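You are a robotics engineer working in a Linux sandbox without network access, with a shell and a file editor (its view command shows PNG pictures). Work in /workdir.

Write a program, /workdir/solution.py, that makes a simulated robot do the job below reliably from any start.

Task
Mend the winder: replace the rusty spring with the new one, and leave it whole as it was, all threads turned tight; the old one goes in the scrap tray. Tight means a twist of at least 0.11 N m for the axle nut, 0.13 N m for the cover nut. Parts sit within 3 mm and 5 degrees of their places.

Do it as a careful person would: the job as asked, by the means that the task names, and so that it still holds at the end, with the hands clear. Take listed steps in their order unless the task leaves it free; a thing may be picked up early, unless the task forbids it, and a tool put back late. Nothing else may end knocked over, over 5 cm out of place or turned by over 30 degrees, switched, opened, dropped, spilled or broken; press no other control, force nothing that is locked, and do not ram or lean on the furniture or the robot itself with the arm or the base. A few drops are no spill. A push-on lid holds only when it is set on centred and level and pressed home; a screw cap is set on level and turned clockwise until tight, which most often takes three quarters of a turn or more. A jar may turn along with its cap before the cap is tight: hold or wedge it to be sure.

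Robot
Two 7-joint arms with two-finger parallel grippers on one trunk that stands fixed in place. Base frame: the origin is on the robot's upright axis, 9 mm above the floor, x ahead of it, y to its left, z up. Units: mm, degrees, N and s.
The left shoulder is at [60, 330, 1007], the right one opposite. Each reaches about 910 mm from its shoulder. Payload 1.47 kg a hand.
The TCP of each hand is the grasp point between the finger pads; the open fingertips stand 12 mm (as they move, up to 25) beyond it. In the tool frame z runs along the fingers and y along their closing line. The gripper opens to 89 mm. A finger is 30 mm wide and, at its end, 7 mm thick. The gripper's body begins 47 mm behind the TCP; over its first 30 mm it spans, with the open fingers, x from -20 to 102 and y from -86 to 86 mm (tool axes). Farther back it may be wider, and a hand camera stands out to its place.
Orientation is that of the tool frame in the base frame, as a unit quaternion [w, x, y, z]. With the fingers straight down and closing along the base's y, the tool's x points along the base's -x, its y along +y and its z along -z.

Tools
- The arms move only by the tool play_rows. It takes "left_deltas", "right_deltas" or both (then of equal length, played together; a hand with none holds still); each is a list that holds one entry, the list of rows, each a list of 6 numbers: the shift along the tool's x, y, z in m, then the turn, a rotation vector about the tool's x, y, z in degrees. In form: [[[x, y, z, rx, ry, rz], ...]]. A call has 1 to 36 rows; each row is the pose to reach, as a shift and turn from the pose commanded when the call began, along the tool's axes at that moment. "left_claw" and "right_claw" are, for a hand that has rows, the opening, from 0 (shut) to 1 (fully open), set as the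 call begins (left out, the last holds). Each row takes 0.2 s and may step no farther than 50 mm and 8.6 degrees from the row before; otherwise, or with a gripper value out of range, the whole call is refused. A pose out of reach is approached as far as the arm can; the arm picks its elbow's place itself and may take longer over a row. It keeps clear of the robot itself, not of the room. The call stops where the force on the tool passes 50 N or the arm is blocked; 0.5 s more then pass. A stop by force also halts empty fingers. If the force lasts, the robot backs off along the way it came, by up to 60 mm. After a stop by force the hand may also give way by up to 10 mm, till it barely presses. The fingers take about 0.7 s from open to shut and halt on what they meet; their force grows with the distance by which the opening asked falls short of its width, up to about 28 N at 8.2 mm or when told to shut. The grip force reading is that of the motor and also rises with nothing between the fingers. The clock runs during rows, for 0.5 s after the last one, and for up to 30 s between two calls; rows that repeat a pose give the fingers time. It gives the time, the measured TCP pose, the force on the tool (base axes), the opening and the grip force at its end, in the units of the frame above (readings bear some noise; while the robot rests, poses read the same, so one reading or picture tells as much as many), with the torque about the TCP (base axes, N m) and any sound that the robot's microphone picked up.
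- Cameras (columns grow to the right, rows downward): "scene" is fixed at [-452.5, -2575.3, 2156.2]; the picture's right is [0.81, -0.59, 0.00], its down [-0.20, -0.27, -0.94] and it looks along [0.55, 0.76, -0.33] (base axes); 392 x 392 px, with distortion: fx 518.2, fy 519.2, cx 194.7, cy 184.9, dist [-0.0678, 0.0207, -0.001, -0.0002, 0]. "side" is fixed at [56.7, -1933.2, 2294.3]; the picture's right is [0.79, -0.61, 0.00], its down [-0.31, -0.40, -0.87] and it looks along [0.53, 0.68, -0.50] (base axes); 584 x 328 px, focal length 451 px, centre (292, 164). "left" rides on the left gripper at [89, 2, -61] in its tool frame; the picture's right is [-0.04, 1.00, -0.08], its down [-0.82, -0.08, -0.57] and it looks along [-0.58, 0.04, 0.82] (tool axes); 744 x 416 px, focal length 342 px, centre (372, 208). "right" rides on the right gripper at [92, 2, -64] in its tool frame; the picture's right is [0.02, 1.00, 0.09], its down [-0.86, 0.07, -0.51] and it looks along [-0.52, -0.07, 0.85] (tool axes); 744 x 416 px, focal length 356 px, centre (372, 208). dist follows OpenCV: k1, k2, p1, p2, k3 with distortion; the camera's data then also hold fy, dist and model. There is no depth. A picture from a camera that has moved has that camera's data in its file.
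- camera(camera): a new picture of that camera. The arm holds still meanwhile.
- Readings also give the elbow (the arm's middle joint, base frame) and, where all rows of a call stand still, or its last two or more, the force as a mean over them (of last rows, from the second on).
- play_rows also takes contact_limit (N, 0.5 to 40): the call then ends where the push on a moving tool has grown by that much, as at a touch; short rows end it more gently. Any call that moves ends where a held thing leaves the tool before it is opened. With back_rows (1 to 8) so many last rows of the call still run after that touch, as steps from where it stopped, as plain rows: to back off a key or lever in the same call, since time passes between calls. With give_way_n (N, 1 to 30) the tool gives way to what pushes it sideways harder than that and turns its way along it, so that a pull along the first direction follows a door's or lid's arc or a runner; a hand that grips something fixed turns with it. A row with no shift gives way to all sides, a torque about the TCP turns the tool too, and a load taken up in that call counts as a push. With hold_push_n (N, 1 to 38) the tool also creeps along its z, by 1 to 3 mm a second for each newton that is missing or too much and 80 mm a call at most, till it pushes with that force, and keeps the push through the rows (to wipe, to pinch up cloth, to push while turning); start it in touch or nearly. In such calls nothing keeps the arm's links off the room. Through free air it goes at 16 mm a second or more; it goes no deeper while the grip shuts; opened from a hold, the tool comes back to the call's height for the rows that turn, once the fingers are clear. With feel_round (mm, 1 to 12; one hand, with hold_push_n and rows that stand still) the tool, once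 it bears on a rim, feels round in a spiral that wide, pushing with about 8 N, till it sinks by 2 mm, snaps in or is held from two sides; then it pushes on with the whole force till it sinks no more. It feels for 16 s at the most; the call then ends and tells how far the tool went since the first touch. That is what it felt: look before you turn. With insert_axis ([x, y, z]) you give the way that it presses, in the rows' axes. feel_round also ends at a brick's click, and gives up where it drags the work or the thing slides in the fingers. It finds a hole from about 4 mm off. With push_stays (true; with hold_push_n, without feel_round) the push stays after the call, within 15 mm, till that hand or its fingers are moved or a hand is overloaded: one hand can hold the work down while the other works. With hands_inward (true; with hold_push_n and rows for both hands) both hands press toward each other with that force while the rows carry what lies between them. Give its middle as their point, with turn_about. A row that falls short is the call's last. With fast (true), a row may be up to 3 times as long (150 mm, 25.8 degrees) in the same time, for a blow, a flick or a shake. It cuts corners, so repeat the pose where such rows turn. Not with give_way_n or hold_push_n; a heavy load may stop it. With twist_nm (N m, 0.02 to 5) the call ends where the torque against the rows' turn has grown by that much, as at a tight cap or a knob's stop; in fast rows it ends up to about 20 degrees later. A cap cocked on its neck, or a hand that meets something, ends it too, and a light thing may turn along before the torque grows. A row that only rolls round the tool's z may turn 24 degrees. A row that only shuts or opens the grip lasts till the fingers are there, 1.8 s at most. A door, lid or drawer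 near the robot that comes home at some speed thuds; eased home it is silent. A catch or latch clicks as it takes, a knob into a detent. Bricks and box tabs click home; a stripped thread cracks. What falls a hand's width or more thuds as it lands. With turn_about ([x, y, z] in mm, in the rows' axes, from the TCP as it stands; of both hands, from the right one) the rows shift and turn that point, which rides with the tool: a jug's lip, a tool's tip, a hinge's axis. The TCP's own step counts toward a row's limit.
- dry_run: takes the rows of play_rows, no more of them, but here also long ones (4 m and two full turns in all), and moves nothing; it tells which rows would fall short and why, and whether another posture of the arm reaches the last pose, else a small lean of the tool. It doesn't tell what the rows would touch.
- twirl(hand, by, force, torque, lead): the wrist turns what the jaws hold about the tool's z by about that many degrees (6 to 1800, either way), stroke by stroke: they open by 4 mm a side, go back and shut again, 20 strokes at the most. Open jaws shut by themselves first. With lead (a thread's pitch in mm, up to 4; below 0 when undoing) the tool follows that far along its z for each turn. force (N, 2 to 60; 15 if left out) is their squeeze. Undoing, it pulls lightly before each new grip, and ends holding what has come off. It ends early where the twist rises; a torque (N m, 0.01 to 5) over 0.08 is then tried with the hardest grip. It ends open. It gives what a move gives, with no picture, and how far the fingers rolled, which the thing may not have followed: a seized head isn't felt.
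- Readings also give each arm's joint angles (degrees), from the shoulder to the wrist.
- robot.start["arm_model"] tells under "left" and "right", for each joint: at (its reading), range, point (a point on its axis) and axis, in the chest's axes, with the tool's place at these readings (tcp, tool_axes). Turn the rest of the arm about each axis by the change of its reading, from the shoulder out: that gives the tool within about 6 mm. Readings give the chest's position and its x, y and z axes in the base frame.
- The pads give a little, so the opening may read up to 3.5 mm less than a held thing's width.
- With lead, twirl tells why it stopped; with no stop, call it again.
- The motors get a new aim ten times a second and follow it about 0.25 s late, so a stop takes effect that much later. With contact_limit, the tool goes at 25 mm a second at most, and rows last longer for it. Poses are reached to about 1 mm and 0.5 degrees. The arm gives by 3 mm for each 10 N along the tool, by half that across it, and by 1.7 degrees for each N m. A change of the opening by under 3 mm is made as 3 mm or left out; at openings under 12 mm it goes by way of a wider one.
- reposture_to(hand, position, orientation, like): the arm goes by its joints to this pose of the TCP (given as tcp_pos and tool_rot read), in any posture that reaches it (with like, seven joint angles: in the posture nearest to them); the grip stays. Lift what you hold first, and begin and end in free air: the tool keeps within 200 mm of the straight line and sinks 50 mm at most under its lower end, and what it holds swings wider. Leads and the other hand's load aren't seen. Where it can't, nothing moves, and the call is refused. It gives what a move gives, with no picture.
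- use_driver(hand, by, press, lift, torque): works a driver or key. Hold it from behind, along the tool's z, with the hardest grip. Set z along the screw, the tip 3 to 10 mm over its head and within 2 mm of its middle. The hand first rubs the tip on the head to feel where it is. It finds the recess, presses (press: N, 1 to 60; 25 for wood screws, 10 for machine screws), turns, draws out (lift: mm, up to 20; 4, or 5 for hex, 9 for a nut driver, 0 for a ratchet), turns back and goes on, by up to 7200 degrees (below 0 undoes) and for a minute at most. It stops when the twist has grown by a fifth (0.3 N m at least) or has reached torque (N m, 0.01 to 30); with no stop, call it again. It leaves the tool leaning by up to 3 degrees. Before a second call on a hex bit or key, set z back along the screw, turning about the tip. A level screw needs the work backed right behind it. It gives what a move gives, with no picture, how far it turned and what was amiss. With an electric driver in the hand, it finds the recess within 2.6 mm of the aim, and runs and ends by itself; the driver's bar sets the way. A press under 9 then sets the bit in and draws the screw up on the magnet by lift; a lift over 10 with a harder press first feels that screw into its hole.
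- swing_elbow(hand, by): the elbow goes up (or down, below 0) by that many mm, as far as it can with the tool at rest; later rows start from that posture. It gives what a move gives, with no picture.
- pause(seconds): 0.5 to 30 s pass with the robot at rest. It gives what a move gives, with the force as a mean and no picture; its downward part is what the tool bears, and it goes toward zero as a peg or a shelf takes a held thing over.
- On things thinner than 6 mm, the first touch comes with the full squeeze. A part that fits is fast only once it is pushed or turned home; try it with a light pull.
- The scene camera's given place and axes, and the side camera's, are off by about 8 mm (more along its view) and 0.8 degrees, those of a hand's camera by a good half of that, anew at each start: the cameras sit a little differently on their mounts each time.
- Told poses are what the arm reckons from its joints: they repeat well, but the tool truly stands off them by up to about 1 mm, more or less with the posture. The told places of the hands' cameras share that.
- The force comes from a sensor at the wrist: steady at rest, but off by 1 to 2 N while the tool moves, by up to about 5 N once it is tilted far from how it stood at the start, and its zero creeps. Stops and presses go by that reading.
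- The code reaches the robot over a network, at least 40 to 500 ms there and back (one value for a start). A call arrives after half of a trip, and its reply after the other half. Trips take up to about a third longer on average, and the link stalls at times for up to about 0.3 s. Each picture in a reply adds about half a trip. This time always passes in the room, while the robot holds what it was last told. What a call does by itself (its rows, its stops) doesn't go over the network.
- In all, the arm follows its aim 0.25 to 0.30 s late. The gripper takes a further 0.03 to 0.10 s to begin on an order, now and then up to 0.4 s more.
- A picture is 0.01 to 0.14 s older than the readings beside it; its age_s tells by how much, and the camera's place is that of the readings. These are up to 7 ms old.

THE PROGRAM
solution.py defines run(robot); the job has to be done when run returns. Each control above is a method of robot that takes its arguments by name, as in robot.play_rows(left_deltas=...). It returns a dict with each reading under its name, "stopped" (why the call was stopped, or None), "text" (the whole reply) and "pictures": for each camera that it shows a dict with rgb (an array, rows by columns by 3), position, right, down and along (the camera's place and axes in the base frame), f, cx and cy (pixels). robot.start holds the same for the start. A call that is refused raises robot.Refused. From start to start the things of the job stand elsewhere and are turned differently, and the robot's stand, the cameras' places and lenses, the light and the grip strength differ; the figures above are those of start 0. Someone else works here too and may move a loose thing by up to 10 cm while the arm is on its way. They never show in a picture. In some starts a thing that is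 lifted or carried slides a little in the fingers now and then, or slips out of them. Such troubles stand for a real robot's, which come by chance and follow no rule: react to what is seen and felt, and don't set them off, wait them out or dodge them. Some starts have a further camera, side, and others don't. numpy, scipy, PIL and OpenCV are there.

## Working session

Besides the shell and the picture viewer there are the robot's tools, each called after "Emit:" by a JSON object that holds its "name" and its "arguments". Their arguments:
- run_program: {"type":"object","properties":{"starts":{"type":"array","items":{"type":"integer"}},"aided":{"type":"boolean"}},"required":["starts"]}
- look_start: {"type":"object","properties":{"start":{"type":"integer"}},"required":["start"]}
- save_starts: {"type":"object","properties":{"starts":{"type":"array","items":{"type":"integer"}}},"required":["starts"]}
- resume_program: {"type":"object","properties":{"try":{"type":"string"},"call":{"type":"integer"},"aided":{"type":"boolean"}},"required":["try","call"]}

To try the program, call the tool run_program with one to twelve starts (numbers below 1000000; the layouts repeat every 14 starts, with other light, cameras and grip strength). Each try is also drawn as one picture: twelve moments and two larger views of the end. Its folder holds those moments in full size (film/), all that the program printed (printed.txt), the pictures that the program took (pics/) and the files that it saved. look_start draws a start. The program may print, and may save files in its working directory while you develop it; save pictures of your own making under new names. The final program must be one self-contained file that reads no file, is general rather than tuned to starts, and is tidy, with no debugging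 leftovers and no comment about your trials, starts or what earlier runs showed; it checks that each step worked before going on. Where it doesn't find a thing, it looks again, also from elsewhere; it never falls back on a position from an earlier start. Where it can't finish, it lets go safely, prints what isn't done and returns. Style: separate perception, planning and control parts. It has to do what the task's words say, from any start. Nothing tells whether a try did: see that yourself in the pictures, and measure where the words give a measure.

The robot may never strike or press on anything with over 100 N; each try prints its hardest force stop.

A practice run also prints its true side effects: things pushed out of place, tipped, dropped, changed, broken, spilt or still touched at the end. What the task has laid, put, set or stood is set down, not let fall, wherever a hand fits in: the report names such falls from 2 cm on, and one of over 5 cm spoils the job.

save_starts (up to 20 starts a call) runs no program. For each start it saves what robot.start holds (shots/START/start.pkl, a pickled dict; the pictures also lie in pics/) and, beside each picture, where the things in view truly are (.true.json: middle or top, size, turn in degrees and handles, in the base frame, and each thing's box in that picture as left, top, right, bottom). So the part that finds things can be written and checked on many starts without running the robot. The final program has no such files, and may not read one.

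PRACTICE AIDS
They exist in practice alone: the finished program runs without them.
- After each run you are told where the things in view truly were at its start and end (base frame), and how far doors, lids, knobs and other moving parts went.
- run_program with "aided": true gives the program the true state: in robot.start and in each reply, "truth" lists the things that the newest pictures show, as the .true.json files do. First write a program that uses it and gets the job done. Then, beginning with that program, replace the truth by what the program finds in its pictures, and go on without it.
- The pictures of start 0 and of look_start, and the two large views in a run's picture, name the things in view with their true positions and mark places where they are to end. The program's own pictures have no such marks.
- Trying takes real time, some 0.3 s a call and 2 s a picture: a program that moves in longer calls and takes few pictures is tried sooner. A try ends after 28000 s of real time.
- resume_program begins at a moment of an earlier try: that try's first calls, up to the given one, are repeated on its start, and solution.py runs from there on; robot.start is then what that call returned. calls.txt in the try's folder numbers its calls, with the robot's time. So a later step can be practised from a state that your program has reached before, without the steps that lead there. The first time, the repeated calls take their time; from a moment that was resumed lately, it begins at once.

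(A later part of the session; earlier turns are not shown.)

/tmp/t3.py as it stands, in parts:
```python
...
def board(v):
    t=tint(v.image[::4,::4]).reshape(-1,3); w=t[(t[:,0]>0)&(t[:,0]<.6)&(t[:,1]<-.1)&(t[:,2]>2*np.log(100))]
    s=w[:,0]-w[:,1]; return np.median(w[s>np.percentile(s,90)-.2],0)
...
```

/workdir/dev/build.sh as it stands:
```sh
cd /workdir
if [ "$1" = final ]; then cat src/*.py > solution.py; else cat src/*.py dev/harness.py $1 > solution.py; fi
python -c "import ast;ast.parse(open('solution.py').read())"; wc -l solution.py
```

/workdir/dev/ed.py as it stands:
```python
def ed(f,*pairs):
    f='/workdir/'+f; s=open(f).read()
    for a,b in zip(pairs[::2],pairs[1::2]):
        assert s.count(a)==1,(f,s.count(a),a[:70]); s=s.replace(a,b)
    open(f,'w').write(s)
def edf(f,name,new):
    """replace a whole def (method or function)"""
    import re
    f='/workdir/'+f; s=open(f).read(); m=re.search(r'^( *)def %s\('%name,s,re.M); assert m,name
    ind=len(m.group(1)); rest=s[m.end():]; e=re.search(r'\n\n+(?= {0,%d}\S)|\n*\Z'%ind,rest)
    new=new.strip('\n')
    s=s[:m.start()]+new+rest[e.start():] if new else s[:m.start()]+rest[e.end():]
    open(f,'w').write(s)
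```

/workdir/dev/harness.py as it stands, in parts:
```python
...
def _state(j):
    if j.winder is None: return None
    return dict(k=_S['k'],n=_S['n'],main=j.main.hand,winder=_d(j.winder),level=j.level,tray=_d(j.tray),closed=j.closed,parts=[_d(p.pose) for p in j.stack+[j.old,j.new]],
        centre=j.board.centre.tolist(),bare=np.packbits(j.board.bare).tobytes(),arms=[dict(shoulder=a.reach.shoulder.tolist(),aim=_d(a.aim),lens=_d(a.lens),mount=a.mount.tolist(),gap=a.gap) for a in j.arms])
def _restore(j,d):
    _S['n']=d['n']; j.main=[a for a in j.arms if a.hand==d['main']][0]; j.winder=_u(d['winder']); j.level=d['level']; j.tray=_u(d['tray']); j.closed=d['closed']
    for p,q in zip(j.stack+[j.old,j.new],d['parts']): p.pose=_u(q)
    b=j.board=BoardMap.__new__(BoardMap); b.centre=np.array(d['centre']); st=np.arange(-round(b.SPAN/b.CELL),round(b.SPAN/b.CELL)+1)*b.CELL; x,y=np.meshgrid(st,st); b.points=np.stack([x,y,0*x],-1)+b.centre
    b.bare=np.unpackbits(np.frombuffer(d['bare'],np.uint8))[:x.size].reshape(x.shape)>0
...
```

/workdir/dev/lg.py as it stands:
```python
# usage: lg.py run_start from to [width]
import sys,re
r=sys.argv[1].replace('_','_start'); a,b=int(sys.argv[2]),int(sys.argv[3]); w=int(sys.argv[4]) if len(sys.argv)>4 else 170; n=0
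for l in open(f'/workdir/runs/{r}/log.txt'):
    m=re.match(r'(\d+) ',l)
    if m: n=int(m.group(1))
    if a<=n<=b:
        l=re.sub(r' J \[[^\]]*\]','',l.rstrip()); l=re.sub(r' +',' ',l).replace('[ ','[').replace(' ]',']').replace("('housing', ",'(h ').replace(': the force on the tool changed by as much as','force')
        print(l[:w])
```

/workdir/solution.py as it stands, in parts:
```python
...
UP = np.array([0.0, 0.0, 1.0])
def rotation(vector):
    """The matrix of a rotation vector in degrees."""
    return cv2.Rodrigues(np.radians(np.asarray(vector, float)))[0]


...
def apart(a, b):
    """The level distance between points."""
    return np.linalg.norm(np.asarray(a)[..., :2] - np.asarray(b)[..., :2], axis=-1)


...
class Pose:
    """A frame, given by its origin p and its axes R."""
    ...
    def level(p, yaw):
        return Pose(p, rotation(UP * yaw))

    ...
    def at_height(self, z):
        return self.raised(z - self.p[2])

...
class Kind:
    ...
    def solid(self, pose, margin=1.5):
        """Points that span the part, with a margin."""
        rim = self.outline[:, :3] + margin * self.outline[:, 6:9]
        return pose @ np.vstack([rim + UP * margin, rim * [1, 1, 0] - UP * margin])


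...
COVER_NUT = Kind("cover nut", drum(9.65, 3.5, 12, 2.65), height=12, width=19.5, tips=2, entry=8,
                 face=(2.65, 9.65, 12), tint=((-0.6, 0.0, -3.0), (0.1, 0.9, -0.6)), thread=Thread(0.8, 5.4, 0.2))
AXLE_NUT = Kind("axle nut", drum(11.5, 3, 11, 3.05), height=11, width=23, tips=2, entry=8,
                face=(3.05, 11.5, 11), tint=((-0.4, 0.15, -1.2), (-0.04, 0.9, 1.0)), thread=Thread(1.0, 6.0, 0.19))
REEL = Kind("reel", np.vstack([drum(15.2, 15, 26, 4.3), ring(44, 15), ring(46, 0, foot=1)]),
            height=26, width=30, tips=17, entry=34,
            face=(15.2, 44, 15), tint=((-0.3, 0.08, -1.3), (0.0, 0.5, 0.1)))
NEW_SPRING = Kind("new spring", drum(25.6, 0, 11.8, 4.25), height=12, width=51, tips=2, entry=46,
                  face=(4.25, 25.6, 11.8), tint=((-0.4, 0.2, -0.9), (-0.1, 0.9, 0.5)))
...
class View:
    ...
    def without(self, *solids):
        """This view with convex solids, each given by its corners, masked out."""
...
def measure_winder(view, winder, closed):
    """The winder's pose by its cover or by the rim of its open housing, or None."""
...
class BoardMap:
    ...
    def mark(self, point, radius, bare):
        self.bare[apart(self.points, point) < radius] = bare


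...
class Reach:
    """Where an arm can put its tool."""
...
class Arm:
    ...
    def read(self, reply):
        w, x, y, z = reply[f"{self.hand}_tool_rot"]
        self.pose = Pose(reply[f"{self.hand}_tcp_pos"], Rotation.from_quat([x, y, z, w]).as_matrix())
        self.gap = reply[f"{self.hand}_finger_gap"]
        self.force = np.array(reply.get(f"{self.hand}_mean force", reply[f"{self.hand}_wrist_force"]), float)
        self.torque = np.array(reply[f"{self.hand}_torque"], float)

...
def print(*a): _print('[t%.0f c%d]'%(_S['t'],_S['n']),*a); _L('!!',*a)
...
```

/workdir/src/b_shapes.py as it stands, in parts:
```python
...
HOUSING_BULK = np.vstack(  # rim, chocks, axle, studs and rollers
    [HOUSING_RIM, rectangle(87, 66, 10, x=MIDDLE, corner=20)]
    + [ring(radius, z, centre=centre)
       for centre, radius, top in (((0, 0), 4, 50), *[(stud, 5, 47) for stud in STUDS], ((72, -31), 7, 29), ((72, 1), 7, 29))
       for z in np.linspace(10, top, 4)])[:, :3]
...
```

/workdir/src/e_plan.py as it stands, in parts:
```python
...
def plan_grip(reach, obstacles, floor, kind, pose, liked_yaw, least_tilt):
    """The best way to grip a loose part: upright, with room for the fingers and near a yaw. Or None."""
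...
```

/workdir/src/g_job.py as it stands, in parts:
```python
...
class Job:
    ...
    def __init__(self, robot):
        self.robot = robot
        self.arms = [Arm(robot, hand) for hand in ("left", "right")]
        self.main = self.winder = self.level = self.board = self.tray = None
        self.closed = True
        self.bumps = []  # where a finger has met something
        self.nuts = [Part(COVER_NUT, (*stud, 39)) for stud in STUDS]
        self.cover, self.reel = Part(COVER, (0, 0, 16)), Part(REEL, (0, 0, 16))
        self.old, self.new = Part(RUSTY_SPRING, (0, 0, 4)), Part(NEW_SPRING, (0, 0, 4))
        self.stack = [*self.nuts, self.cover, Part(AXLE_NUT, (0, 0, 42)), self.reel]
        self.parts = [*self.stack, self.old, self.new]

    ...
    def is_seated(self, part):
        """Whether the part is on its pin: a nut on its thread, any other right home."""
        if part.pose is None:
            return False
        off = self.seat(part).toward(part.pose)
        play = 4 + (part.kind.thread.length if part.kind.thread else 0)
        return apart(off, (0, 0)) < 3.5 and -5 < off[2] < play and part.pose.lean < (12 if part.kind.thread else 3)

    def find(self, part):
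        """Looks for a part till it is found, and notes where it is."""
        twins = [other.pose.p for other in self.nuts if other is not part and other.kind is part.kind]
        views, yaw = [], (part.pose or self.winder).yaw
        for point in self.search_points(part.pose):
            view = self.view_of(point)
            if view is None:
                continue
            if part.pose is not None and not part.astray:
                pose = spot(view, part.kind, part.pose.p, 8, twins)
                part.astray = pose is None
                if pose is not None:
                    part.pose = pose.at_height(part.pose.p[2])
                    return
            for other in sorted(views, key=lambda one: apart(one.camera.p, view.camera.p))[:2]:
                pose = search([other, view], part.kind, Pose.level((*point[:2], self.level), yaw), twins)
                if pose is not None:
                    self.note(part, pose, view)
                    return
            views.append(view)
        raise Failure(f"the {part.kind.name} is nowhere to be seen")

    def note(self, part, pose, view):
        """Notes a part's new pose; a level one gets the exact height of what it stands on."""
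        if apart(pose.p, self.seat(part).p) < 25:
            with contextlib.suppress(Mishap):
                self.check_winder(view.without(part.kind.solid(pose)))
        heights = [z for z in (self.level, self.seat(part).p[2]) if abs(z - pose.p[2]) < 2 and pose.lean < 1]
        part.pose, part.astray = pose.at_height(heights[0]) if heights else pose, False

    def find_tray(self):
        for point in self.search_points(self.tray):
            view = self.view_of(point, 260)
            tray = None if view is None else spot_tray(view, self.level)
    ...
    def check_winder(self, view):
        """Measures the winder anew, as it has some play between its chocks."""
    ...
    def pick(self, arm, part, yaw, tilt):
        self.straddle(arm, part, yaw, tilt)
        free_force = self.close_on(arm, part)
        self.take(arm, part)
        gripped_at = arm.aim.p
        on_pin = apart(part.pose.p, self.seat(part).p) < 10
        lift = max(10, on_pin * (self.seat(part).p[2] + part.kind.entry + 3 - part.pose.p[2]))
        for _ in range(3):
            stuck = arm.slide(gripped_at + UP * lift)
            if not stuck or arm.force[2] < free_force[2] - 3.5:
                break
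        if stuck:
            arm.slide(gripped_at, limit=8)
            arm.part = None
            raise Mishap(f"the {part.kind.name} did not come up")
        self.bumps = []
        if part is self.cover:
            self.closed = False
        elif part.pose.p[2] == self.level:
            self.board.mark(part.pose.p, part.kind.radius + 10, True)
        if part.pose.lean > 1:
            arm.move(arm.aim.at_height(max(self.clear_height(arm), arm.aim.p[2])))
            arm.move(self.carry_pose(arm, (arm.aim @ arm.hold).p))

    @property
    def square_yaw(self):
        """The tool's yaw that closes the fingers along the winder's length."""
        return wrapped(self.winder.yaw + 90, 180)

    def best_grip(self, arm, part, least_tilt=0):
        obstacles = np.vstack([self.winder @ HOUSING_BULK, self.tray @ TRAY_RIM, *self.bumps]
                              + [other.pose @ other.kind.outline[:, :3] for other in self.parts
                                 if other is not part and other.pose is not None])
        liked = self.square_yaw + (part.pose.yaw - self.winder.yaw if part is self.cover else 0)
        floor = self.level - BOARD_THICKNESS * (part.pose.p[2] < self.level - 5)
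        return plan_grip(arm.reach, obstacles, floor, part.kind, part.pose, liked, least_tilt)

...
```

View /workdir/view/a.png

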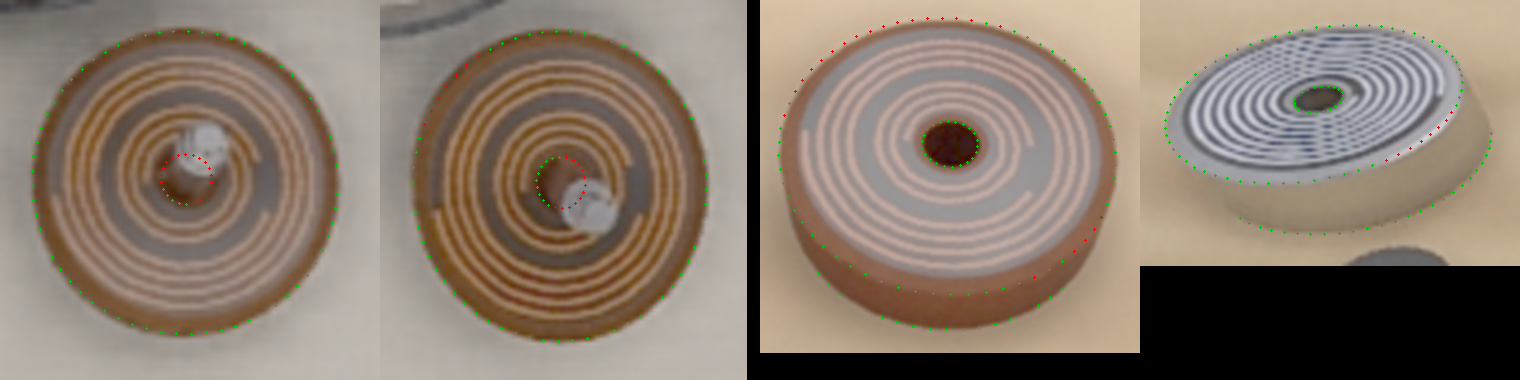

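```bash
cd /workdir && cat > /tmp/p.py <<'E'
exec(open('/workdir/dev/ed.py').read())
edf('src/g_job.py','note','''
    def note(self, part, pose, view):
        """Notes a part's new pose; one whose middle is as low as it can be stands level."""
        if apart(pose.p, self.seat(part).p) < 25:
            with contextlib.suppress(Mishap):
                self.check_winder(view if part is self.cover and self.closed else view.without(part.kind.solid(pose)))
        seat, half = self.seat(part), UP * part.kind.height / 2
        upright = Pose.level(pose @ half - half, pose.yaw)
        z = seat.p[2] if apart(upright.p, seat.p) < 3.5 else self.level
        part.pose, part.astray = upright.at_height(z) if abs(upright.p[2] - z) < 2.2 else pose, False
''')
E
python /tmp/p.py; sh dev/build.sh final; python -m pyflakes solution.py 2>&1 | head; sh dev/build.sh; cat > /tmp/t2.py <<'E'
exec(open('/workdir/dev/off.py').read())
import time
R=Reach(np.array([60,330,1007.])); W=Pose.level((736.8,168,752),-92)
ob=W@HOUSING_BULK
for k,p in ((REEL,Pose((661,150,762),rotation((0,-14,0)))),(COVER_NUT,Pose(W@(55,38,4))),(COVER_NUT,Pose(W@(55,-40,4))),(AXLE_NUT,Pose(W@(40,0,4))),(NEW_SPRING,Pose((640,1,752))),(NEW_SPRING,Pose((766,14,752))),(REEL,Pose((810,150,762),rotation((0,14,0)))),(NEW_SPRING,Pose(W@(-70,0,8),rotation((-20,0,0))))):
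    t=time.time(); print(k.name,p.p,plan_grip(R,ob,752,k,p,-2,0),'%.2f'%(time.time()-t))
E
python /tmp/t2.py
```

```text
1547 solution.py
python3.13: No module named pyflakes
1645 solution.py
reel [661. 150. 762.] Grip(cost=6.999999996482472, yaw=-2.0, tilt=0) 0.07
cover nut [772.86 111.71 756.  ] Grip(cost=np.float64(53.06249999999988), yaw=-2.0, tilt=35) 0.04
cover nut [694.9  114.43 756.  ] Grip(cost=np.float64(58.79817325851314), yaw=88.0, tilt=0) 0.07
axle nut [735.4  128.02 756.  ] Grip(cost=np.float64(6.936276193404867), yaw=-62.0, tilt=0) 0.06
new spring [640.   1. 752.] Grip(cost=0.0, yaw=-2.0, tilt=0) 0.07
new spring [766.  14. 752.] Grip(cost=np.float64(20.8787742975541), yaw=-42.0, tilt=15) 0.04
reel [810. 150. 762.] Grip(cost=24.27028298078053, yaw=-12.0, tilt=30) 0.02
new spring [739.24 237.96 760.  ] Grip(cost=np.float64(19.59415057793728), yaw=38.0, tilt=15) 0.04
```

```bash
cd /workdir && cat > /tmp/p.py <<'E'
exec(open('/workdir/dev/ed.py').read())
ed('src/g_job.py','''        self.closed = True
''','','''        if part.pose is None:
            return False
        off''','''        if part.pose is None or any(arm.part is part for arm in self.arms):
            return False
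        off''','''    def find(self, part):''','''    @property
    def closed(self):
        return self.is_seated(self.cover)

    def find(self, part):''','''        if apart(pose.p, self.seat(part).p) < 25:''','''        if part is not self.cover and apart(pose.p, self.seat(part).p) < 25:''','view if part is self.cover and self.closed else view.without','view.without',
'''        if part is self.cover:
            self.closed = False
        elif part.pose.p[2] == self.level:
            self.board.mark(part.pose.p, part.kind.radius + 10, True)''','''        if part.pose.p[2] == self.level and part is not self.cover:
            self.board.mark(part.pose.p, part.kind.radius + 10, True)''',
'''        if part is self.cover:
            self.closed = measure_winder(view, self.winder, True) is not None
''','')
ed('dev/harness.py',"closed=j.closed,","","; j.closed=d['closed']","")
E
python /tmp/p.py
cat > dev/lint.py <<'E'
import ast,builtins,re,symtable
src=open('/workdir/solution.py').read(); t=ast.parse(src); top=symtable.symtable(src,'s','exec')
G={s.get_name() for s in top.get_symbols() if s.is_assigned() or s.is_imported()}|set(dir(builtins))
def walk(tb):
    for s in tb.get_symbols():
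        if s.is_global() and s.is_referenced() and s.get_name() not in G: print('undefined',s.get_name(),'in',tb.get_name())
    for c in tb.get_children(): walk(c)
walk(top)
defs={n.name for n in ast.walk(t) if isinstance(n,(ast.FunctionDef,ast.ClassDef))}
attrs={n.attr for n in ast.walk(t) if isinstance(n,ast.Attribute) and isinstance(n.ctx,ast.Store)}|{n.id for n in ast.walk(t) if isinstance(n,ast.Name) and isinstance(n.ctx,ast.Store)}
for n in ast.walk(t):
    if isinstance(n,ast.Attribute) and isinstance(n.value,ast.Name) and n.value.id in('self','arm','kind','part','thread','nut','stroke','view','pose') and n.attr not in defs|attrs: print('attr?',n.value.id,n.attr,n.lineno)
for d in defs|{g for g in G if g.isupper()}:
    if len(re.findall(r'\b%s\b'%d,src))==1 and not d.startswith('__'): print('unused',d)
for i,l in enumerate(src.split('\n')):
    if len(l)>120: print('long',i+1)
E
sh dev/build.sh final; python dev/lint.py; sh dev/build.sh
```

```text
1546 solution.py
unused run
long 215
1644 solution.py
```

Emit:
{"name": "run_program", "arguments": {"starts": [1,2,4,5,6,7,9,10,11,12,14,17], "aided": true}}

```text
start 1: the program ran to its end; ended at 1437 s after 825 calls; force stops 0; side effects: none; picture: runs/014_start1/film.png
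truly, at the start (base frame, mm): new spring middle [654.0, -69.0, 758.0], turned -44.0 degrees; winder cover middle [730.0, 93.0, 789.0], turned -88.0 degrees; cover nut middle [687.0, 154.0, 797.0], turned -88.0 degrees; cover nut middle [773.0, 33.0, 797.0], turned -88.0 degrees; winder scrap top [719.0, -176.0, 756.0], turned -83.0 degrees; scrap tray middle [719.0, -176.0, 764.0], turned -83.0 degrees; winder work board middle [690.0, 92.0, 749.0], turned -88.0 degrees; winder housing middle [730.0, 93.0, 777.0], turned -88.0 degrees
truly, at the end (base frame, mm): new spring middle [729.0, 115.0, 762.0], turned -48.0 degrees; winder cover middle [729.0, 93.0, 789.0], turned -88.0 degrees; cover nut middle [687.0, 153.0, 797.0], turned 11.0 degrees; cover nut middle [773.0, 32.0, 797.0], turned -139.0 degrees; rusty spring middle [717.0, -176.0, 762.0], turned -84.0 degrees; winder scrap top [719.0, -176.0, 756.0], turned -83.0 degrees; scrap tray middle [719.0, -176.0, 764.0], turned -83.0 degrees; winder work board middle [690.0, 92.0, 749.0], turned -88.0 degrees; winder housing middle [730.0, 93.0, 777.0], turned -88.0 degrees
[t672 c347] While trying to fit the cover: the cover is no longer where it was.
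[t743 c384] While trying to fit the cover nut: the cover nut does not go on.
[t1230 c670] While trying to fit the cover nut: the cover nut does not come tight.
[t1385 c785] While trying to fit the cover nut: the cover nut does not come tight.
[t1437 c825] The winder is mended and the rusty spring is in the scrap tray.

start 2: the program ran to its end; ended at 1152 s after 509 calls; force stops 2, the hardest at 50 N; side effects: none; picture: runs/014_start2/film.png
truly, at the start (base frame, mm): new spring middle [705.0, -38.0, 753.0], turned 76.0 degrees; winder cover middle [726.0, 116.0, 785.0], turned -89.0 degrees; cover nut middle [683.0, 177.0, 792.0], turned -89.0 degrees; winder scrap top [705.0, -140.0, 751.0], turned 7.0 degrees; winder work board middle [685.0, 115.0, 744.0], turned -89.0 degrees; scrap tray middle [705.0, -140.0, 759.0], turned 7.0 degrees; winder housing middle [726.0, 116.0, 773.0], turned -89.0 degrees
truly, at the end (base frame, mm): new spring middle [726.0, 137.0, 757.0], turned 76.0 degrees; winder cover middle [726.0, 116.0, 785.0], turned -89.0 degrees; cover nut middle [685.0, 176.0, 792.0], turned -48.0 degrees; cover nut middle [768.0, 54.0, 792.0], turned 120.0 degrees; rusty spring middle [704.0, -143.0, 757.0], turned -100.0 degrees; winder scrap top [706.0, -142.0, 751.0], turned 7.0 degrees; scrap tray middle [706.0, -142.0, 759.0], turned 7.0 degrees; winder work board middle [686.0, 114.0, 744.0], turned -89.0 degrees; winder housing middle [726.0, 115.0, 773.0], turned -89.0 degrees
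[t463 c204] While trying to lay the rusty spring in the scrap tray: the rusty spring slipped out.
[t512 c231] While trying to lay the rusty spring in the scrap tray: the rusty spring is no longer where it was.
[t1152 c509] The winder is mended and the rusty spring is in the scrap tray.

start 4: the program ran to its end; ended at 705 s after 373 calls; force stops 0; side effects: none; picture: runs/014_start4/film.png
truly, at the start (base frame, mm): new spring middle [821.0, -20.0, 747.0], turned -89.0 degrees; winder cover middle [720.0, 97.0, 779.0], turned -90.0 degrees; cover nut middle [679.0, 159.0, 786.0], turned -90.0 degrees; cover nut middle [761.0, 35.0, 788.0], turned -132.0 degrees; winder scrap top [692.0, -150.0, 745.0], turned -98.0 degrees; scrap tray middle [692.0, -150.0, 753.0], turned -98.0 degrees; winder work board middle [680.0, 97.0, 738.0], turned -90.0 degrees
truly, at the end (base frame, mm): new spring middle [821.0, -20.0, 747.0], turned -89.0 degrees; strap reel middle [600.0, 119.0, 754.0], turned -90.0 degrees; guide roller middle [722.0, 46.0, 757.0], turned -91.0 degrees; winder cover middle [736.0, 274.0, 763.0], turned -90.0 degrees; axle nut middle [640.0, 253.0, 747.0], turned 53.0 degrees; cover nut middle [627.0, 205.0, 747.0], turned -25.0 degrees; cover nut middle [588.0, 26.0, 747.0], turned -87.0 degrees; rusty spring middle [690.0, -151.0, 751.0], turned -98.0 degrees; winder scrap top [692.0, -151.0, 745.0], turned -98.0 degrees; scrap tray middle [692.0, -151.0, 753.0], turned -98.0 degrees; winder work board middle [680.0, 97.0, 738.0], turned -90.0 degrees; winder housing middle [720.0, 96.0, 766.0], turned -90.0 degrees; shutter winder leaflet middle [968.0, 132.0, 859.0], turned -93.0 degrees
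[t434 c220] While trying to fit the new spring: the new spring is no longer where it was.
[t486 c250] While trying to fit the new spring: the fingers missed the new spring.
[t540 c280] While trying to fit the new spring: the fingers missed the new spring.
[t593 c310] While trying to fit the new spring: the fingers missed the new spring.
[t646 c340] While trying to fit the new spring: the fingers missed the new spring.
[t698 c370] While trying to fit the new spring: the fingers missed the new spring.
[t702 c372] Stopping: could not fit the new spring.
[t705 c373] Not done: fit the new spring; fit the reel; fit the axle nut; fit the cover; fit the cover nut; fit the cover nut.

start 5: the program ran to its end; ended at 1232 s after 649 calls; force stops 0; side effects: none; picture: runs/014_start5/film.png
truly, at the start (base frame, mm): new spring middle [610.0, 52.0, 757.0], turned 119.0 degrees; winder cover middle [730.0, 124.0, 788.0], turned -86.0 degrees; cover nut middle [685.0, 183.0, 796.0], turned -86.0 degrees; cover nut middle [775.0, 65.0, 797.0], turned -151.0 degrees; winder scrap top [750.0, -109.0, 755.0], turned 134.0 degrees; scrap tray middle [750.0, -109.0, 763.0], turned 134.0 degrees; winder work board middle [690.0, 121.0, 748.0], turned -86.0 degrees; winder housing middle [730.0, 124.0, 776.0], turned -86.0 degrees
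truly, at the end (base frame, mm): winder cover middle [728.0, 125.0, 788.0], turned -86.0 degrees; cover nut middle [684.0, 184.0, 796.0], turned -38.0 degrees; cover nut middle [774.0, 65.0, 796.0], turned 131.0 degrees; rusty spring middle [748.0, -110.0, 761.0], turned -48.0 degrees; winder scrap top [750.0, -109.0, 755.0], turned 134.0 degrees; winder work board middle [689.0, 121.0, 748.0], turned -86.0 degrees; winder housing middle [729.0, 124.0, 776.0], turned -86.0 degrees; scrap tray middle [750.0, -109.0, 763.0], turned 134.0 degrees
[t1232 c649] The winder is mended and the rusty spring is in the scrap tray.

start 6: the program ran to its end; ended at 987 s after 463 calls; force stops 0; side effects: none; picture: runs/014_start6/film.png
truly, at the start (base frame, mm): new spring middle [645.0, 82.0, 744.0], turned 133.0 degrees; winder cover middle [737.0, 119.0, 775.0], turned -87.0 degrees; cover nut middle [692.0, 178.0, 783.0], turned -87.0 degrees; cover nut middle [782.0, 59.0, 784.0], turned -8.0 degrees; winder scrap top [756.0, -132.0, 742.0], turned -88.0 degrees; winder work board middle [697.0, 116.0, 735.0], turned -87.0 degrees; winder housing middle [737.0, 119.0, 763.0], turned -87.0 degrees
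truly, at the end (base frame, mm): new spring middle [654.0, 94.0, 748.0], turned 119.0 degrees; winder cover middle [650.0, 72.0, 775.0], turned -101.0 degrees; cover nut middle [647.0, -51.0, 744.0], turned -148.0 degrees; cover nut middle [603.0, -38.0, 744.0], turned -92.0 degrees; rusty spring middle [606.0, -176.0, 748.0], turned -100.0 degrees; winder scrap top [608.0, -176.0, 742.0], turned -102.0 degrees; scrap tray middle [608.0, -176.0, 750.0], turned -102.0 degrees; winder housing middle [650.0, 72.0, 763.0], turned -101.0 degrees; winder work board middle [611.0, 79.0, 735.0], turned -101.0 degrees
[t404 c175] While trying to take off the reel: the reel slipped out.
[t422 c186] While trying to take off the reel: the reel slipped out.
[t442 c198] While trying to take off the reel: the reel slipped out.
[t758 c357] While trying to fit the cover nut: the cover nut slipped out.
[t822 c375] While trying to fit the cover nut: the cover nut does not go on.
[t879 c407] While trying to fit the cover nut: the winder is not where it was.
[t910 c424] While trying to fit the cover nut: the winder is not where it was.
[t942 c441] While trying to fit the cover nut: the winder is not where it was.
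[t971 c458] While trying to fit the cover nut: the winder is not where it was.
[t983 c462] Stopping: could not fit the cover nut.
[t987 c463] Not done: fit the cover nut; fit the cover nut.

start 7: the program ran to its end; ended at 939 s after 466 calls; force stops 0; side effects: none; picture: runs/014_start7/film.png
truly, at the start (base frame, mm): new spring middle [725.0, -86.0, 748.0], turned 164.0 degrees; winder cover middle [708.0, 66.0, 779.0], turned -83.0 degrees; cover nut middle [660.0, 122.0, 788.0], turned -34.0 degrees; cover nut middle [756.0, 9.0, 787.0], turned -83.0 degrees; winder scrap top [752.0, -179.0, 746.0], turned 12.0 degrees; scrap tray middle [752.0, -179.0, 754.0], turned 12.0 degrees; winder work board middle [669.0, 61.0, 739.0], turned -83.0 degrees; winder housing middle [708.0, 66.0, 767.0], turned -83.0 degrees
truly, at the end (base frame, mm): new spring middle [706.0, 87.0, 752.0], turned 163.0 degrees; winder cover middle [708.0, 65.0, 779.0], turned -83.0 degrees; cover nut middle [661.0, 122.0, 787.0], turned 25.0 degrees; cover nut middle [757.0, 8.0, 787.0], turned 5.0 degrees; rusty spring middle [751.0, -181.0, 752.0], turned -85.0 degrees; winder scrap top [752.0, -180.0, 746.0], turned 12.0 degrees; scrap tray middle [752.0, -180.0, 754.0], turned 12.0 degrees; winder housing middle [709.0, 65.0, 767.0], turned -83.0 degrees; winder work board middle [669.0, 60.0, 739.0], turned -83.0 degrees
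[t499 c258] While trying to fit the reel: the reel slipped out.
[t939 c466] The winder is mended and the rusty spring is in the scrap tray.

start 9: the program ran to its end; ended at 599 s after 289 calls; force stops 0; side effects: none; picture: runs/014_start9/film.png
truly, at the start (base frame, mm): new spring middle [624.0, 75.0, 752.0], turned -121.0 degrees; winder cover middle [745.0, 123.0, 784.0], turned -83.0 degrees; cover nut middle [697.0, 180.0, 792.0], turned 61.0 degrees; cover nut middle [793.0, 66.0, 791.0], turned 52.0 degrees; winder scrap top [744.0, -140.0, 750.0], turned 168.0 degrees; winder work board middle [705.0, 118.0, 743.0], turned -83.0 degrees; winder housing middle [745.0, 123.0, 771.0], turned -83.0 degrees
truly, at the end (base frame, mm): new spring middle [625.0, 75.0, 752.0], turned -121.0 degrees; strap reel middle [620.0, 160.0, 759.0], turned -107.0 degrees; guide roller middle [753.0, 73.0, 762.0], turned -87.0 degrees; winder cover middle [716.0, 299.0, 767.0], turned -91.0 degrees; cover nut middle [622.0, -75.0, 752.0], turned -55.0 degrees; rusty spring middle [743.0, -141.0, 756.0], turned -103.0 degrees; winder scrap top [745.0, -141.0, 750.0], turned 168.0 degrees; scrap tray middle [745.0, -141.0, 758.0], turned 168.0 degrees; winder work board middle [706.0, 118.0, 743.0], turned -83.0 degrees; winder housing middle [746.0, 122.0, 771.0], turned -83.0 degrees
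[t369 c172] While trying to take off the axle nut: the axle nut found no footing.
[t474 c228] While trying to lay the rusty spring in the scrap tray: the rusty spring is not to be seen in the tray.
[t493 c238] While trying to lay the rusty spring in the scrap tray: the rusty spring is no longer where it was.
[t517 c250] While trying to lay the rusty spring in the scrap tray: the rusty spring is no longer where it was.
[t542 c262] While trying to lay the rusty spring in the scrap tray: the rusty spring is no longer where it was.
[t567 c274] While trying to lay the rusty spring in the scrap tray: the rusty spring is no longer where it was.
[t592 c286] While trying to lay the rusty spring in the scrap tray: the rusty spring is no longer where it was.
[t595 c288] Stopping: could not lay the rusty spring in the scrap tray.
[t599 c289] Not done: lay the rusty spring in the scrap tray; fit the new spring; fit the reel; fit the axle nut; fit the cover; fit the cover nut; fit the cover nut.

start 10: the program ran to its end; ended at 1020 s after 461 calls; force stops 0; side effects: none; picture: runs/014_start10/film.png
truly, at the start (base frame, mm): new spring middle [792.0, -5.0, 742.0], turned -175.0 degrees; winder cover middle [728.0, 117.0, 773.0], turned -95.0 degrees; cover nut middle [692.0, 183.0, 781.0], turned 130.0 degrees; winder scrap top [678.0, -137.0, 740.0], turned -5.0 degrees; winder work board middle [688.0, 121.0, 733.0], turned -95.0 degrees; winder housing middle [728.0, 117.0, 761.0], turned -95.0 degrees; scrap tray middle [678.0, -137.0, 748.0], turned -5.0 degrees
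truly, at the end (base frame, mm): new spring middle [729.0, 140.0, 746.0], turned -179.0 degrees; winder cover middle [727.0, 118.0, 773.0], turned -94.0 degrees; cover nut middle [691.0, 183.0, 781.0], turned -101.0 degrees; cover nut middle [763.0, 52.0, 781.0], turned -17.0 degrees; rusty spring middle [677.0, -136.0, 746.0], turned -92.0 degrees; winder scrap top [678.0, -137.0, 740.0], turned -5.0 degrees; scrap tray middle [678.0, -137.0, 748.0], turned -5.0 degrees; winder work board middle [687.0, 121.0, 733.0], turned -95.0 degrees; winder housing middle [727.0, 118.0, 761.0], turned -95.0 degrees
[t470 c217] While trying to fit the new spring: the new spring slipped out.
[t1019 c461] The winder is mended and the rusty spring is in the scrap tray.

start 11: the program ran to its end; ended at 829 s after 439 calls; force stops 0; side effects: none; picture: runs/014_start11/film.png
truly, at the start (base frame, mm): new spring middle [694.0, -20.0, 758.0], turned 87.0 degrees; winder cover middle [723.0, 113.0, 789.0], turned -88.0 degrees; cover nut middle [680.0, 173.0, 797.0], turned -88.0 degrees; cover nut middle [766.0, 53.0, 798.0], turned 100.0 degrees; winder scrap top [732.0, -128.0, 756.0], turned 104.0 degrees; scrap tray middle [732.0, -128.0, 764.0], turned 104.0 degrees; winder work board middle [683.0, 112.0, 749.0], turned -88.0 degrees; winder housing middle [723.0, 113.0, 777.0], turned -88.0 degrees
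truly, at the end (base frame, mm): new spring middle [723.0, 135.0, 762.0], turned 77.0 degrees; winder cover middle [723.0, 112.0, 789.0], turned -88.0 degrees; cover nut middle [675.0, -2.0, 758.0], turned -129.0 degrees; rusty spring middle [730.0, -128.0, 762.0], turned -76.0 degrees; winder scrap top [732.0, -128.0, 756.0], turned 104.0 degrees; scrap tray middle [732.0, -128.0, 764.0], turned 104.0 degrees; winder work board middle [683.0, 111.0, 749.0], turned -88.0 degrees; winder housing middle [723.0, 113.0, 777.0], turned -88.0 degrees
[t443 c218] While trying to fit the new spring: the new spring is no longer where it was.
[t678 c349] While trying to fit the cover nut: the winder is not where it was.
[t706 c366] While trying to fit the cover nut: the winder is not where it was.
[t733 c383] While trying to fit the cover nut: the winder is not where it was.
[t760 c400] While trying to fit the cover nut: the winder is not where it was.
[t788 c417] While trying to fit the cover nut: the winder is not where it was.
[t815 c434] While trying to fit the cover nut: the winder is not where it was.
[t825 c438] Stopping: could not fit the cover nut.
[t829 c439] Not done: fit the cover nut; fit the cover nut.

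start 12: the program ran to its end; ended at 1072 s after 514 calls; force stops 0; side effects: none; picture: runs/014_start12/film.png
truly, at the start (base frame, mm): new spring middle [697.0, -51.0, 759.0], turned -119.0 degrees; winder cover middle [734.0, 114.0, 790.0], turned -87.0 degrees; cover nut middle [689.0, 173.0, 798.0], turned 9.0 degrees; cover nut middle [778.0, 54.0, 799.0], turned 3.0 degrees; winder scrap top [748.0, -139.0, 757.0], turned 19.0 degrees; scrap tray middle [748.0, -139.0, 765.0], turned 19.0 degrees; winder work board middle [694.0, 112.0, 750.0], turned -87.0 degrees; winder housing middle [734.0, 114.0, 778.0], turned -87.0 degrees
truly, at the end (base frame, mm): new spring middle [732.0, 137.0, 763.0], turned -120.0 degrees; winder cover middle [733.0, 115.0, 790.0], turned -87.0 degrees; cover nut middle [689.0, 175.0, 798.0], turned 90.0 degrees; cover nut middle [777.0, 55.0, 798.0], turned -51.0 degrees; rusty spring middle [746.0, -139.0, 763.0], turned -70.0 degrees; winder scrap top [747.0, -139.0, 757.0], turned 19.0 degrees; scrap tray middle [747.0, -139.0, 765.0], turned 19.0 degrees; winder work board middle [694.0, 112.0, 750.0], turned -87.0 degrees; winder housing middle [733.0, 115.0, 778.0], turned -87.0 degrees
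[t1072 c514] The winder is mended and the rusty spring is in the scrap tray.

start 14: the program ran to its end; ended at 918 s after 473 calls; force stops 0; side effects: none; picture: runs/014_start14/film.png
truly, at the start (base frame, mm): new spring middle [815.0, -34.0, 742.0], turned -58.0 degrees; winder cover middle [734.0, 125.0, 773.0], turned -88.0 degrees; cover nut middle [691.0, 186.0, 781.0], turned -88.0 degrees; cover nut middle [776.0, 64.0, 781.0], turned 180.0 degrees; winder scrap top [733.0, -119.0, 740.0], turned 111.0 degrees
truly, at the end (base frame, mm): new spring middle [733.0, 148.0, 746.0], turned -87.0 degrees; winder cover middle [733.0, 127.0, 773.0], turned -89.0 degrees; cover nut middle [691.0, 187.0, 781.0], turned -43.0 degrees; cover nut middle [776.0, 65.0, 781.0], turned 132.0 degrees; rusty spring middle [731.0, -121.0, 746.0], turned -69.0 degrees; winder scrap top [733.0, -119.0, 740.0], turned 111.0 degrees; winder work board middle [694.0, 124.0, 733.0], turned -88.0 degrees; winder housing middle [734.0, 126.0, 761.0], turned -89.0 degrees; scrap tray middle [733.0, -119.0, 748.0], turned 111.0 degrees
[t918 c473] The winder is mended and the rusty spring is in the scrap tray.

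start 17: the program ran to its end; ended at 578 s after 304 calls; force stops 0; side effects: none; picture: runs/014_start17/film.png
truly, at the start (base frame, mm): new spring middle [640.0, 1.0, 759.0], turned 97.0 degrees; winder cover middle [736.0, 146.0, 791.0], turned -92.0 degrees; cover nut middle [697.0, 209.0, 799.0], turned 32.0 degrees; cover nut middle [774.0, 82.0, 799.0], turned 173.0 degrees; winder scrap top [819.0, -114.0, 757.0], turned 152.0 degrees
truly, at the end (base frame, mm): new spring middle [640.0, 1.0, 759.0], turned 97.0 degrees; strap reel middle [617.0, 167.0, 766.0], turned -92.0 degrees; guide roller middle [704.0, 96.0, 769.0], turned -93.0 degrees; guide roller middle [736.0, 95.0, 769.0], turned -92.0 degrees; winder cover middle [737.0, 322.0, 774.0], turned -92.0 degrees; axle nut middle [579.0, 81.0, 758.0], turned -173.0 degrees; cover nut middle [634.0, 77.0, 759.0], turned 121.0 degrees; cover nut middle [693.0, 35.0, 759.0], turned 152.0 degrees; rusty spring middle [628.0, -75.0, 759.0], turned 60.0 degrees; winder scrap top [819.0, -114.0, 757.0], turned 152.0 degrees; winder work board middle [696.0, 147.0, 750.0], turned -92.0 degrees; winder housing middle [735.0, 145.0, 778.0], turned -92.0 degrees; scrap tray middle [819.0, -114.0, 765.0], turned 152.0 degrees
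[t383 c194] While trying to lay the rusty spring in the scrap tray: the tray is no longer where it was.
[t419 c215] While trying to lay the rusty spring in the scrap tray: the tray is no longer where it was.
[t456 c236] While trying to lay the rusty spring in the scrap tray: the tray is no longer where it was.
[t492 c257] While trying to lay the rusty spring in the scrap tray: the tray is no longer where it was.
[t529 c278] While trying to lay the rusty spring in the scrap tray: the tray is no longer where it was.
[t566 c299] While trying to lay the rusty spring in the scrap tray: the tray is no longer where it was.
[t574 c303] Stopping: could not lay the rusty spring in the scrap tray.
[t578 c304] Not done: lay the rusty spring in the scrap tray; fit the new spring; fit the reel; fit the axle nut; fit the cover; fit the cover nut; fit the cover nut.
```

```bash
cd /workdir; python dev/lg.py 014_6 350 382 210 | grep -v "grip<close\|rest<go\|expected\|move<go<view"; echo; python dev/lg.py 014_6 171 176 170;python dev/lg.py 014_6 184 187 170 | grep -v "PIC\|=";
```

```text
350 t747 L move<go<straddle [597.2 38.6 814.3] y3.2 l29.9 g27.9 F [1. -0.8 0.1] Tz0.03
351 PIC v051 straddle<pick<pick_loose (h [737.0, 119.0, 763.0], -87.0, 0)
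 = spot10 z737 cover nut [601.7 38.1 736.7] y0.0 l0.0 true [601. 38. 738.] y-11 tilt 0 ERR [0.7 0.1 -1.3]
 = measure cover nut [601.7 38.1 736.7] y0.0 l0.0 true [601. 38. 738.] y-11 tilt 0 ERR [0.7 0.1 -1.3]
352 t749 L move<straddle<pick [596.6 37.6 789.7] y3.2 l29.9 g27.9 F [0.8 -0.8 0.] Tz0.04
353 t751 L slide<straddle<pick [596.5 38.3 767.3] y3.2 l29.9 g27.9 F [0.9 -0.8 0.2] Tz0.04
356 t756 L slide<pick<pick_loose [596.4 37.8 777.5] y3.2 l29.8 g19.2 F [0.8 -0.8 -0.1] Tz0.03
357 t758 L move<go<put_on [689.4 50.9 829.7] y-8.9 l29.9 g4.0 F [1. -0.3 0.4] Tz-0.01 STOP 8 : the held thing left the tool; the commanded pose is now the measu
!! While trying to fit the cover nut: the cover nut slipped out.
359 PIC v052 view_of<find<install (h [737.0, 119.0, 763.0], -87.0, 0)
361 PIC v053 view_of<find<install (h [737.0, 119.0, 763.0], -87.0, 0)
 = search cover nut [614.5 32.2 736.5] y-12.1 l0.0 true [614. 32. 738.] y-27 tilt 0 ERR [0.5 0.2 -1.5]
 grip L 30 y3 t30
 grip L 30 y3 t30
362 t766 L move<go<straddle [609.4 32.1 813.3] y3.2 l30.2 g28.5 F [0.9 -1. 0.6] Tz0.05
363 PIC v054 straddle<pick<pick_loose (h [737.0, 119.0, 763.0], -87.0, 0)
 = spot10 z737 cover nut [614.7 32.1 736.7] y0.0 l0.0 true [614. 32. 738.] y-27 tilt 0 ERR [0.7 0.1 -1.3]
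 = measure cover nut [614.7 32.1 736.7] y0.0 l0.0 true [614. 32. 738.] y-27 tilt 0 ERR [0.7 0.1 -1.3]
364 t768 L move<straddle<pick [610.2 31.6 789.6] y3.1 l30.2 g28.5 F [1. -0.7 0.2] Tz0.03
365 t770 L slide<straddle<pick [609.9 31.6 768.] y3.1 l30.2 g28.5 F [0.9 -0.5 0.1] Tz0.01
368 t775 L slide<pick<pick_loose [609.9 31.8 778.] y3.1 l30.2 g19.2 F [0.8 -0.6 0.] Tz0.02
369 t778 L move<go<put_on [778.6 61. 825.2] y-20.5 l29.9 g19.2 F [0.7 -0.7 0.3] Tz0.00
370 PIC v055 check_hold<put_on<install (h [737.0, 119.0, 763.0], -87.0, 0)
 = held cover nut [784. 59.2 799.3] y-23.4 l9.8 true [783. 60. 794.] y-51 tilt 0 ERR [1. -0.8 5.3]
 = winder winder housing [737.3 140.5 736.8] y-86.8 l0.0 true [735.8 141. 738.] y-87 tilt 0 ERR [1.5 -0.5 -1.2]
371 t780 L move<put_on<install [773.8 63.2 811.9] y-20.6 l39.5 g19.2 F [1. -1.5 0.6] Tz0.01
372 t781 L move<put_on<install [773.9 63.4 811.3] y-20.6 l39.5 g19.2 F [0.5 -0.8 2.] Tz0.01
373 t799 L press<put_on<install [773.9 62.9 810.5] y-24.0 l39.4 g18.9 F [0.6 -0.6 5.3] Tz0.08 the left tool went since the first touch: [0.0, -0.4, -0.8]
374 t804 L press<put_on<install [773.9 63.3 810.5] y-24.9 l39.6 g18.9 F [3. 0.8 5.2] Tz0.03 STOP 5 : it sank and bears again, or is held from two sides; the commanded the left tool went since the first touch: [
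375 t822 L press<put_on<install [770. 63.8 810.2] y-25.0 l40.2 g18.3 F [0.6 -0.2 5.2] Tz0.07 the left tool went since the first touch: [-4.0, 0.5, -0.2]
!! While trying to fit the cover nut: the cover nut does not go on.
 spot cover nut [676. 0. 736.7]
376 t824 L move<go<lay_down [668.5 8.2 817.8] y-28.6 l39.2 g19.5 F [8.4 5.3 -1.6] Tz-0.16
377 t826 L slide<lay_down<park [669. 9. 814.4] y-27.8 l39.3 g18.9 F [0.9 -0.9 0.7] Tz0.00 STOP 3 force was asked; the comman
 spot cover nut [646. 30. 736.7]
378 t827 L move<go<lay_down [641.6 30.7 805.9] y-27.6 l40.9 g18.3 F [5.4 -4.1 10.8] Tz-0.01
379 t828 L slide<free_hand<_att [641.2 31.4 805.9] y-27.6 l40.9 g18.3 F [0.8 -0.7 1.3] Tz0.01 STOP 2 force was asked; the comman
380 t830 L grip<release<free_hand [641.3 31.2 805.8] y-27.6 l41.0 g28.8 F [1. -1. 0.9] Tz0.00
381 t832 L move<release<free_hand [641.9 30.9 829.1] y-27.5 l41.0 g28.8 F [1. -0.8 0.7] Tz-0.01

171 t397 L move<straddle<pick [735.6 141.8 815.8] y3.8 l0.2 g38.8 F [-0.1 0.1 -0.1] Tz-0.02
172 t399 L slide<straddle<pick [735.4 141. 795.4] y3.8 l0.2 g38.8 F [0. 0.1 -0.3] Tz-0.01
173 t400 L grip<close_on<pick [735.4 140.9 795.6] y3.8 l0.2 g38.8 F [0. 0.2 -0.1] Tz-0.01
174 t402 L grip<close_on<pick [735.4 140.9 795.6] y3.8 l0.2 g30.1 F [0.1 0.2 -0.1] Tz-0.01
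175 t404 L slide<pick<remove [735.9 141. 831.2] y3.8 l0.3 g14.9 F [-0.1 0.2 -0.2] Tz-0.02 STOP 8 : the held thing left the tool; the commanded pose is now the measu
!! While trying to take off the reel: the reel slipped out.
176 t406 L move<go<view_of [691.6 139.5 899.6] y-15.6 l19.8 g88.7 F [0.5 -0.7 0.] Tz0.00
184 t418 L grip<close_on<pick [735.4 141. 795.1] y3.4 l0.2 g38.8 F [-0.1 0.3 -0.2] Tz-0.02
185 t420 L grip<close_on<pick [735.3 141.2 795.4] y3.4 l0.2 g30.1 F [0.1 0.5 0.4] Tz-0.02
186 t422 L slide<pick<remove [735.5 140.9 827.4] y3.4 l0.2 g14.9 F [-0.2 0.3 -0.2] Tz-0.02 STOP 7 : the held thing left the tool; the commanded pose is now the measu
!! While trying to take off the reel: the reel slipped out.
187 t424 L move<go<view_of [690.7 139.6 899.5] y-15.9 l20.3 g88.7 F [1. -0.7 0.3] Tz0.00
```

```bash
cd /workdir && python dev/lg.py 014_4 216 250 170 | grep -v "rest<go\|expected\|move<go<view\|PIC"; echo; python dev/lg.py 014_9 224 238 150 | grep -v "rest<go\|move<go<view"; echo; python dev/lg.py 014_11 347 349 150;  python dev/lg.py 014_17 193 194 150
```

```text
 = search new spring None true [821. -20. 741.] y-89 tilt 0
 = search new spring [589.6 116.7 761.9] y-11.2 l67.2 true [821. -20. 741.] y-89 tilt 0 ERR [-231.4 136.7 20.9]
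 grip L 137 y-30 t45
 grip L 137 y-30 t45
 grip R None
219 t434 L move<go<straddle [612.8 123.5 824.] y-19.7 l37.1 g59.8 F [-0.2 -0.6 -0.3] Tz-0.02
 = measure new spring None true [821. -20. 741.] y-89 tilt 0
!! While trying to fit the new spring: the new spring is no longer where it was.
221 t436 L grip<free_hand<_att [612.7 123.4 823.7] y-19.7 l37.1 g68.9 F [-0.1 -0.3 -0.] Tz0.01
222 t437 L slide<free_hand<_att [612.7 123.5 828.3] y-19.7 l37.1 g68.9 F [0. -0.3 -0.3] Tz0.00
 = search new spring None true [821. -20. 741.] y-89 tilt 0
 = search new spring None true [821. -20. 741.] y-89 tilt 0
 = search new spring None true [821. -20. 741.] y-89 tilt 0
 = search new spring None true [821. -20. 741.] y-89 tilt 0
 = search new spring None true [821. -20. 741.] y-89 tilt 0
 = search new spring None true [821. -20. 741.] y-89 tilt 0
 = search new spring None true [821. -20. 741.] y-89 tilt 0
 = search new spring None true [821. -20. 741.] y-89 tilt 0
 = search new spring None true [821. -20. 741.] y-89 tilt 0
 = search new spring None true [821. -20. 741.] y-89 tilt 0
 = search new spring None true [821. -20. 741.] y-89 tilt 0
 = search new spring None true [821. -20. 741.] y-89 tilt 0
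 = search new spring None true [821. -20. 741.] y-89 tilt 0
 = search new spring None true [821. -20. 741.] y-89 tilt 0
 = search new spring None true [821. -20. 741.] y-89 tilt 0
 = search new spring None true [821. -20. 741.] y-89 tilt 0
 = search new spring None true [821. -20. 741.] y-89 tilt 0
 = search new spring [599.9 116.9 754.] y-11.2 l0.0 true [821. -20. 741.] y-89 tilt 0 ERR [-221.1 136.9 13.]
 grip L 19 y-0 t0
 grip L 19 y-0 t0
245 t480 L move<go<straddle [599.8 116.6 811.9] y-0.6 l0.2 g59.8 F [0.2 -0.6 -0.3] Tz0.01
 = spot10 z754 new spring [600. 118. 754.2] y0.0 l0.0 true [821. -20. 741.] y-89 tilt 0 ERR [-221. 138. 13.2]
 = measure new spring [599.8 117.9 754.] y0.0 l0.0 true [821. -20. 741.] y-89 tilt 0 ERR [-221.2 137.9 13.]
247 t481 L move<straddle<pick [599.6 118. 800.] y-0.6 l0.3 g59.8 F [0.4 -0.1 -0.5] Tz0.01
248 t483 L slide<straddle<pick [599.9 117.6 779.3] y-0.6 l0.2 g59.8 F [-0.1 -0.3 -0.6] Tz0.02
249 t484 L grip<close_on<pick [600. 117.6 779.4] y-0.6 l0.2 g59.8 F [-0.1 -0.2 -0.5] Tz0.01
250 t486 L grip<close_on<pick [601.2 117.2 781.8] y-0.6 l0.1 g36.0 F [0.4 -0.2 3.] Tz0.00
!! While trying to fit the new spring: the fingers missed the new spring.

224 t468 R slide<lay_down<scrap [742.6 -140.9 779.6] y-12.9 l13.1 g52.0 F [0.1 0.6 0.5] Tz-0.03 STOP 12 force was asked; the comma
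225 t470 R grip<release<lay_down [742.6 -140.9 779.7] y-12.9 l13.1 g60.4 F [0. 0.7 0.1] Tz-0.03
226 t472 R move<release<lay_down [742.2 -140.6 834.3] y-12.9 l13.1 g60.4 F [0.2 0.7 -0.3] Tz-0.03
228 PIC v026 view_of<find_tray<scrap (h [746.0, 122.0, 771.0], -83.0, 0)
 = tray scrap tray [746.2 -141.8 747.] y77.7 l0.0 true [745. -141. 746.] y168 tilt 0 ERR [1.2 -0.8 1.]
 = spot28 z751 rusty spring None true [743. -141. 750.] y-103 tilt 0
!! While trying to lay the rusty spring in the scrap tray: the rusty spring is not to be seen in the tray.
230 PIC v027 view_of<find_tray<scrap (h [746.0, 122.0, 771.0], -83.0, 0)
 = tray scrap tray [746.3 -141.4 747.] y77.3 l0.0 true [745. -141. 746.] y168 tilt 0 ERR [1.3 -0.4 1.]
232 PIC v028 view_of<find<scrap (h [746.0, 122.0, 771.0], -83.0, 0)
235 PIC v029 view_of<find<scrap (h [746.0, 122.0, 771.0], -83.0, 0)
 = search rusty spring [744. -141.5 733.] y-19.5 l16.3 true [743. -141. 750.] y-103 tilt 0 ERR [1. -0.5 -17.]
 grip R 46 y-123 t15
 grip L 163 y-73 t45
 grip R 46 y-123 t15
237 t493 R move<go<straddle [741.7 -146.1 828.7] y-123.3 l1.1 g60.0 F [0.3 0. 0.1] Tz-0.02
238 PIC v030 straddle<pick<pick_loose (h [746.0, 122.0, 771.0], -83.0, 0)
 = measure rusty spring None true [743. -141. 750.] y-103 tilt 0
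!! While trying to lay the rusty spring in the scrap tray: the rusty spring is no longer where it was.

347 t675 L slide<pick<pick_loose [632.8 -56. 792.9] y2.2 l25.1 g19.5 F [-0.2 -0.4 0.3] Tz0.03
348 t678 L move<go<put_on [763. 52. 840.3] y-21.5 l25.1 g19.5 F [0.2 0.1 -0.1] Tz0.00
349 PIC v048 check_hold<put_on<install (h [723.0, 113.0, 777.0], -88.0, 0)
 = held cover nut [766.7 50.6 808.1] y-23.7 l6.7 true [766. 51. 809.] y31 tilt 0 ERR [0.7 -0.4 -0.9]
 = expected cover nut [766.3 50.5 809.] y-23.6 l0.1 true [766. 51. 809.] y31 tilt 0 ERR [0.3 -0.5 -0.]
 = winder winder housing None true [722.2 135. 752.] y-88 tilt 0
!! While trying to fit the cover nut: the winder is not where it was.
 spot cover nut [674.4 -3.3 751.7]
193 t383 R move<go<scrap [816.2 -112.1 817.5] y-28.1 l29.9 g52.0 F [0.4 -1.1 -1.6] Tz0.06
194 PIC v023 check_hold<scrap<_att (h [735.0, 145.0, 778.0], -92.0, 0)
 = held rusty spring [818.4 -113.7 787.3] y-25.6 l8.2 true [819. -114. 788.] y-118 tilt 0 ERR [-0.6 0.3 -0.7]
 = expected rusty spring [818.9 -114.4 788.7] y-25.9 l0.3 true [819. -114. 788.] y-118 tilt 0 ERR [-0.1 -0.4 0.7]
 = tray scrap tray None true [819. -114. 753.] y152 tilt 0
!! While trying to lay the rusty spring in the scrap tray: the tray is no longer where it was.
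 spot rusty spring [628.4 -75.6 753.5]
```

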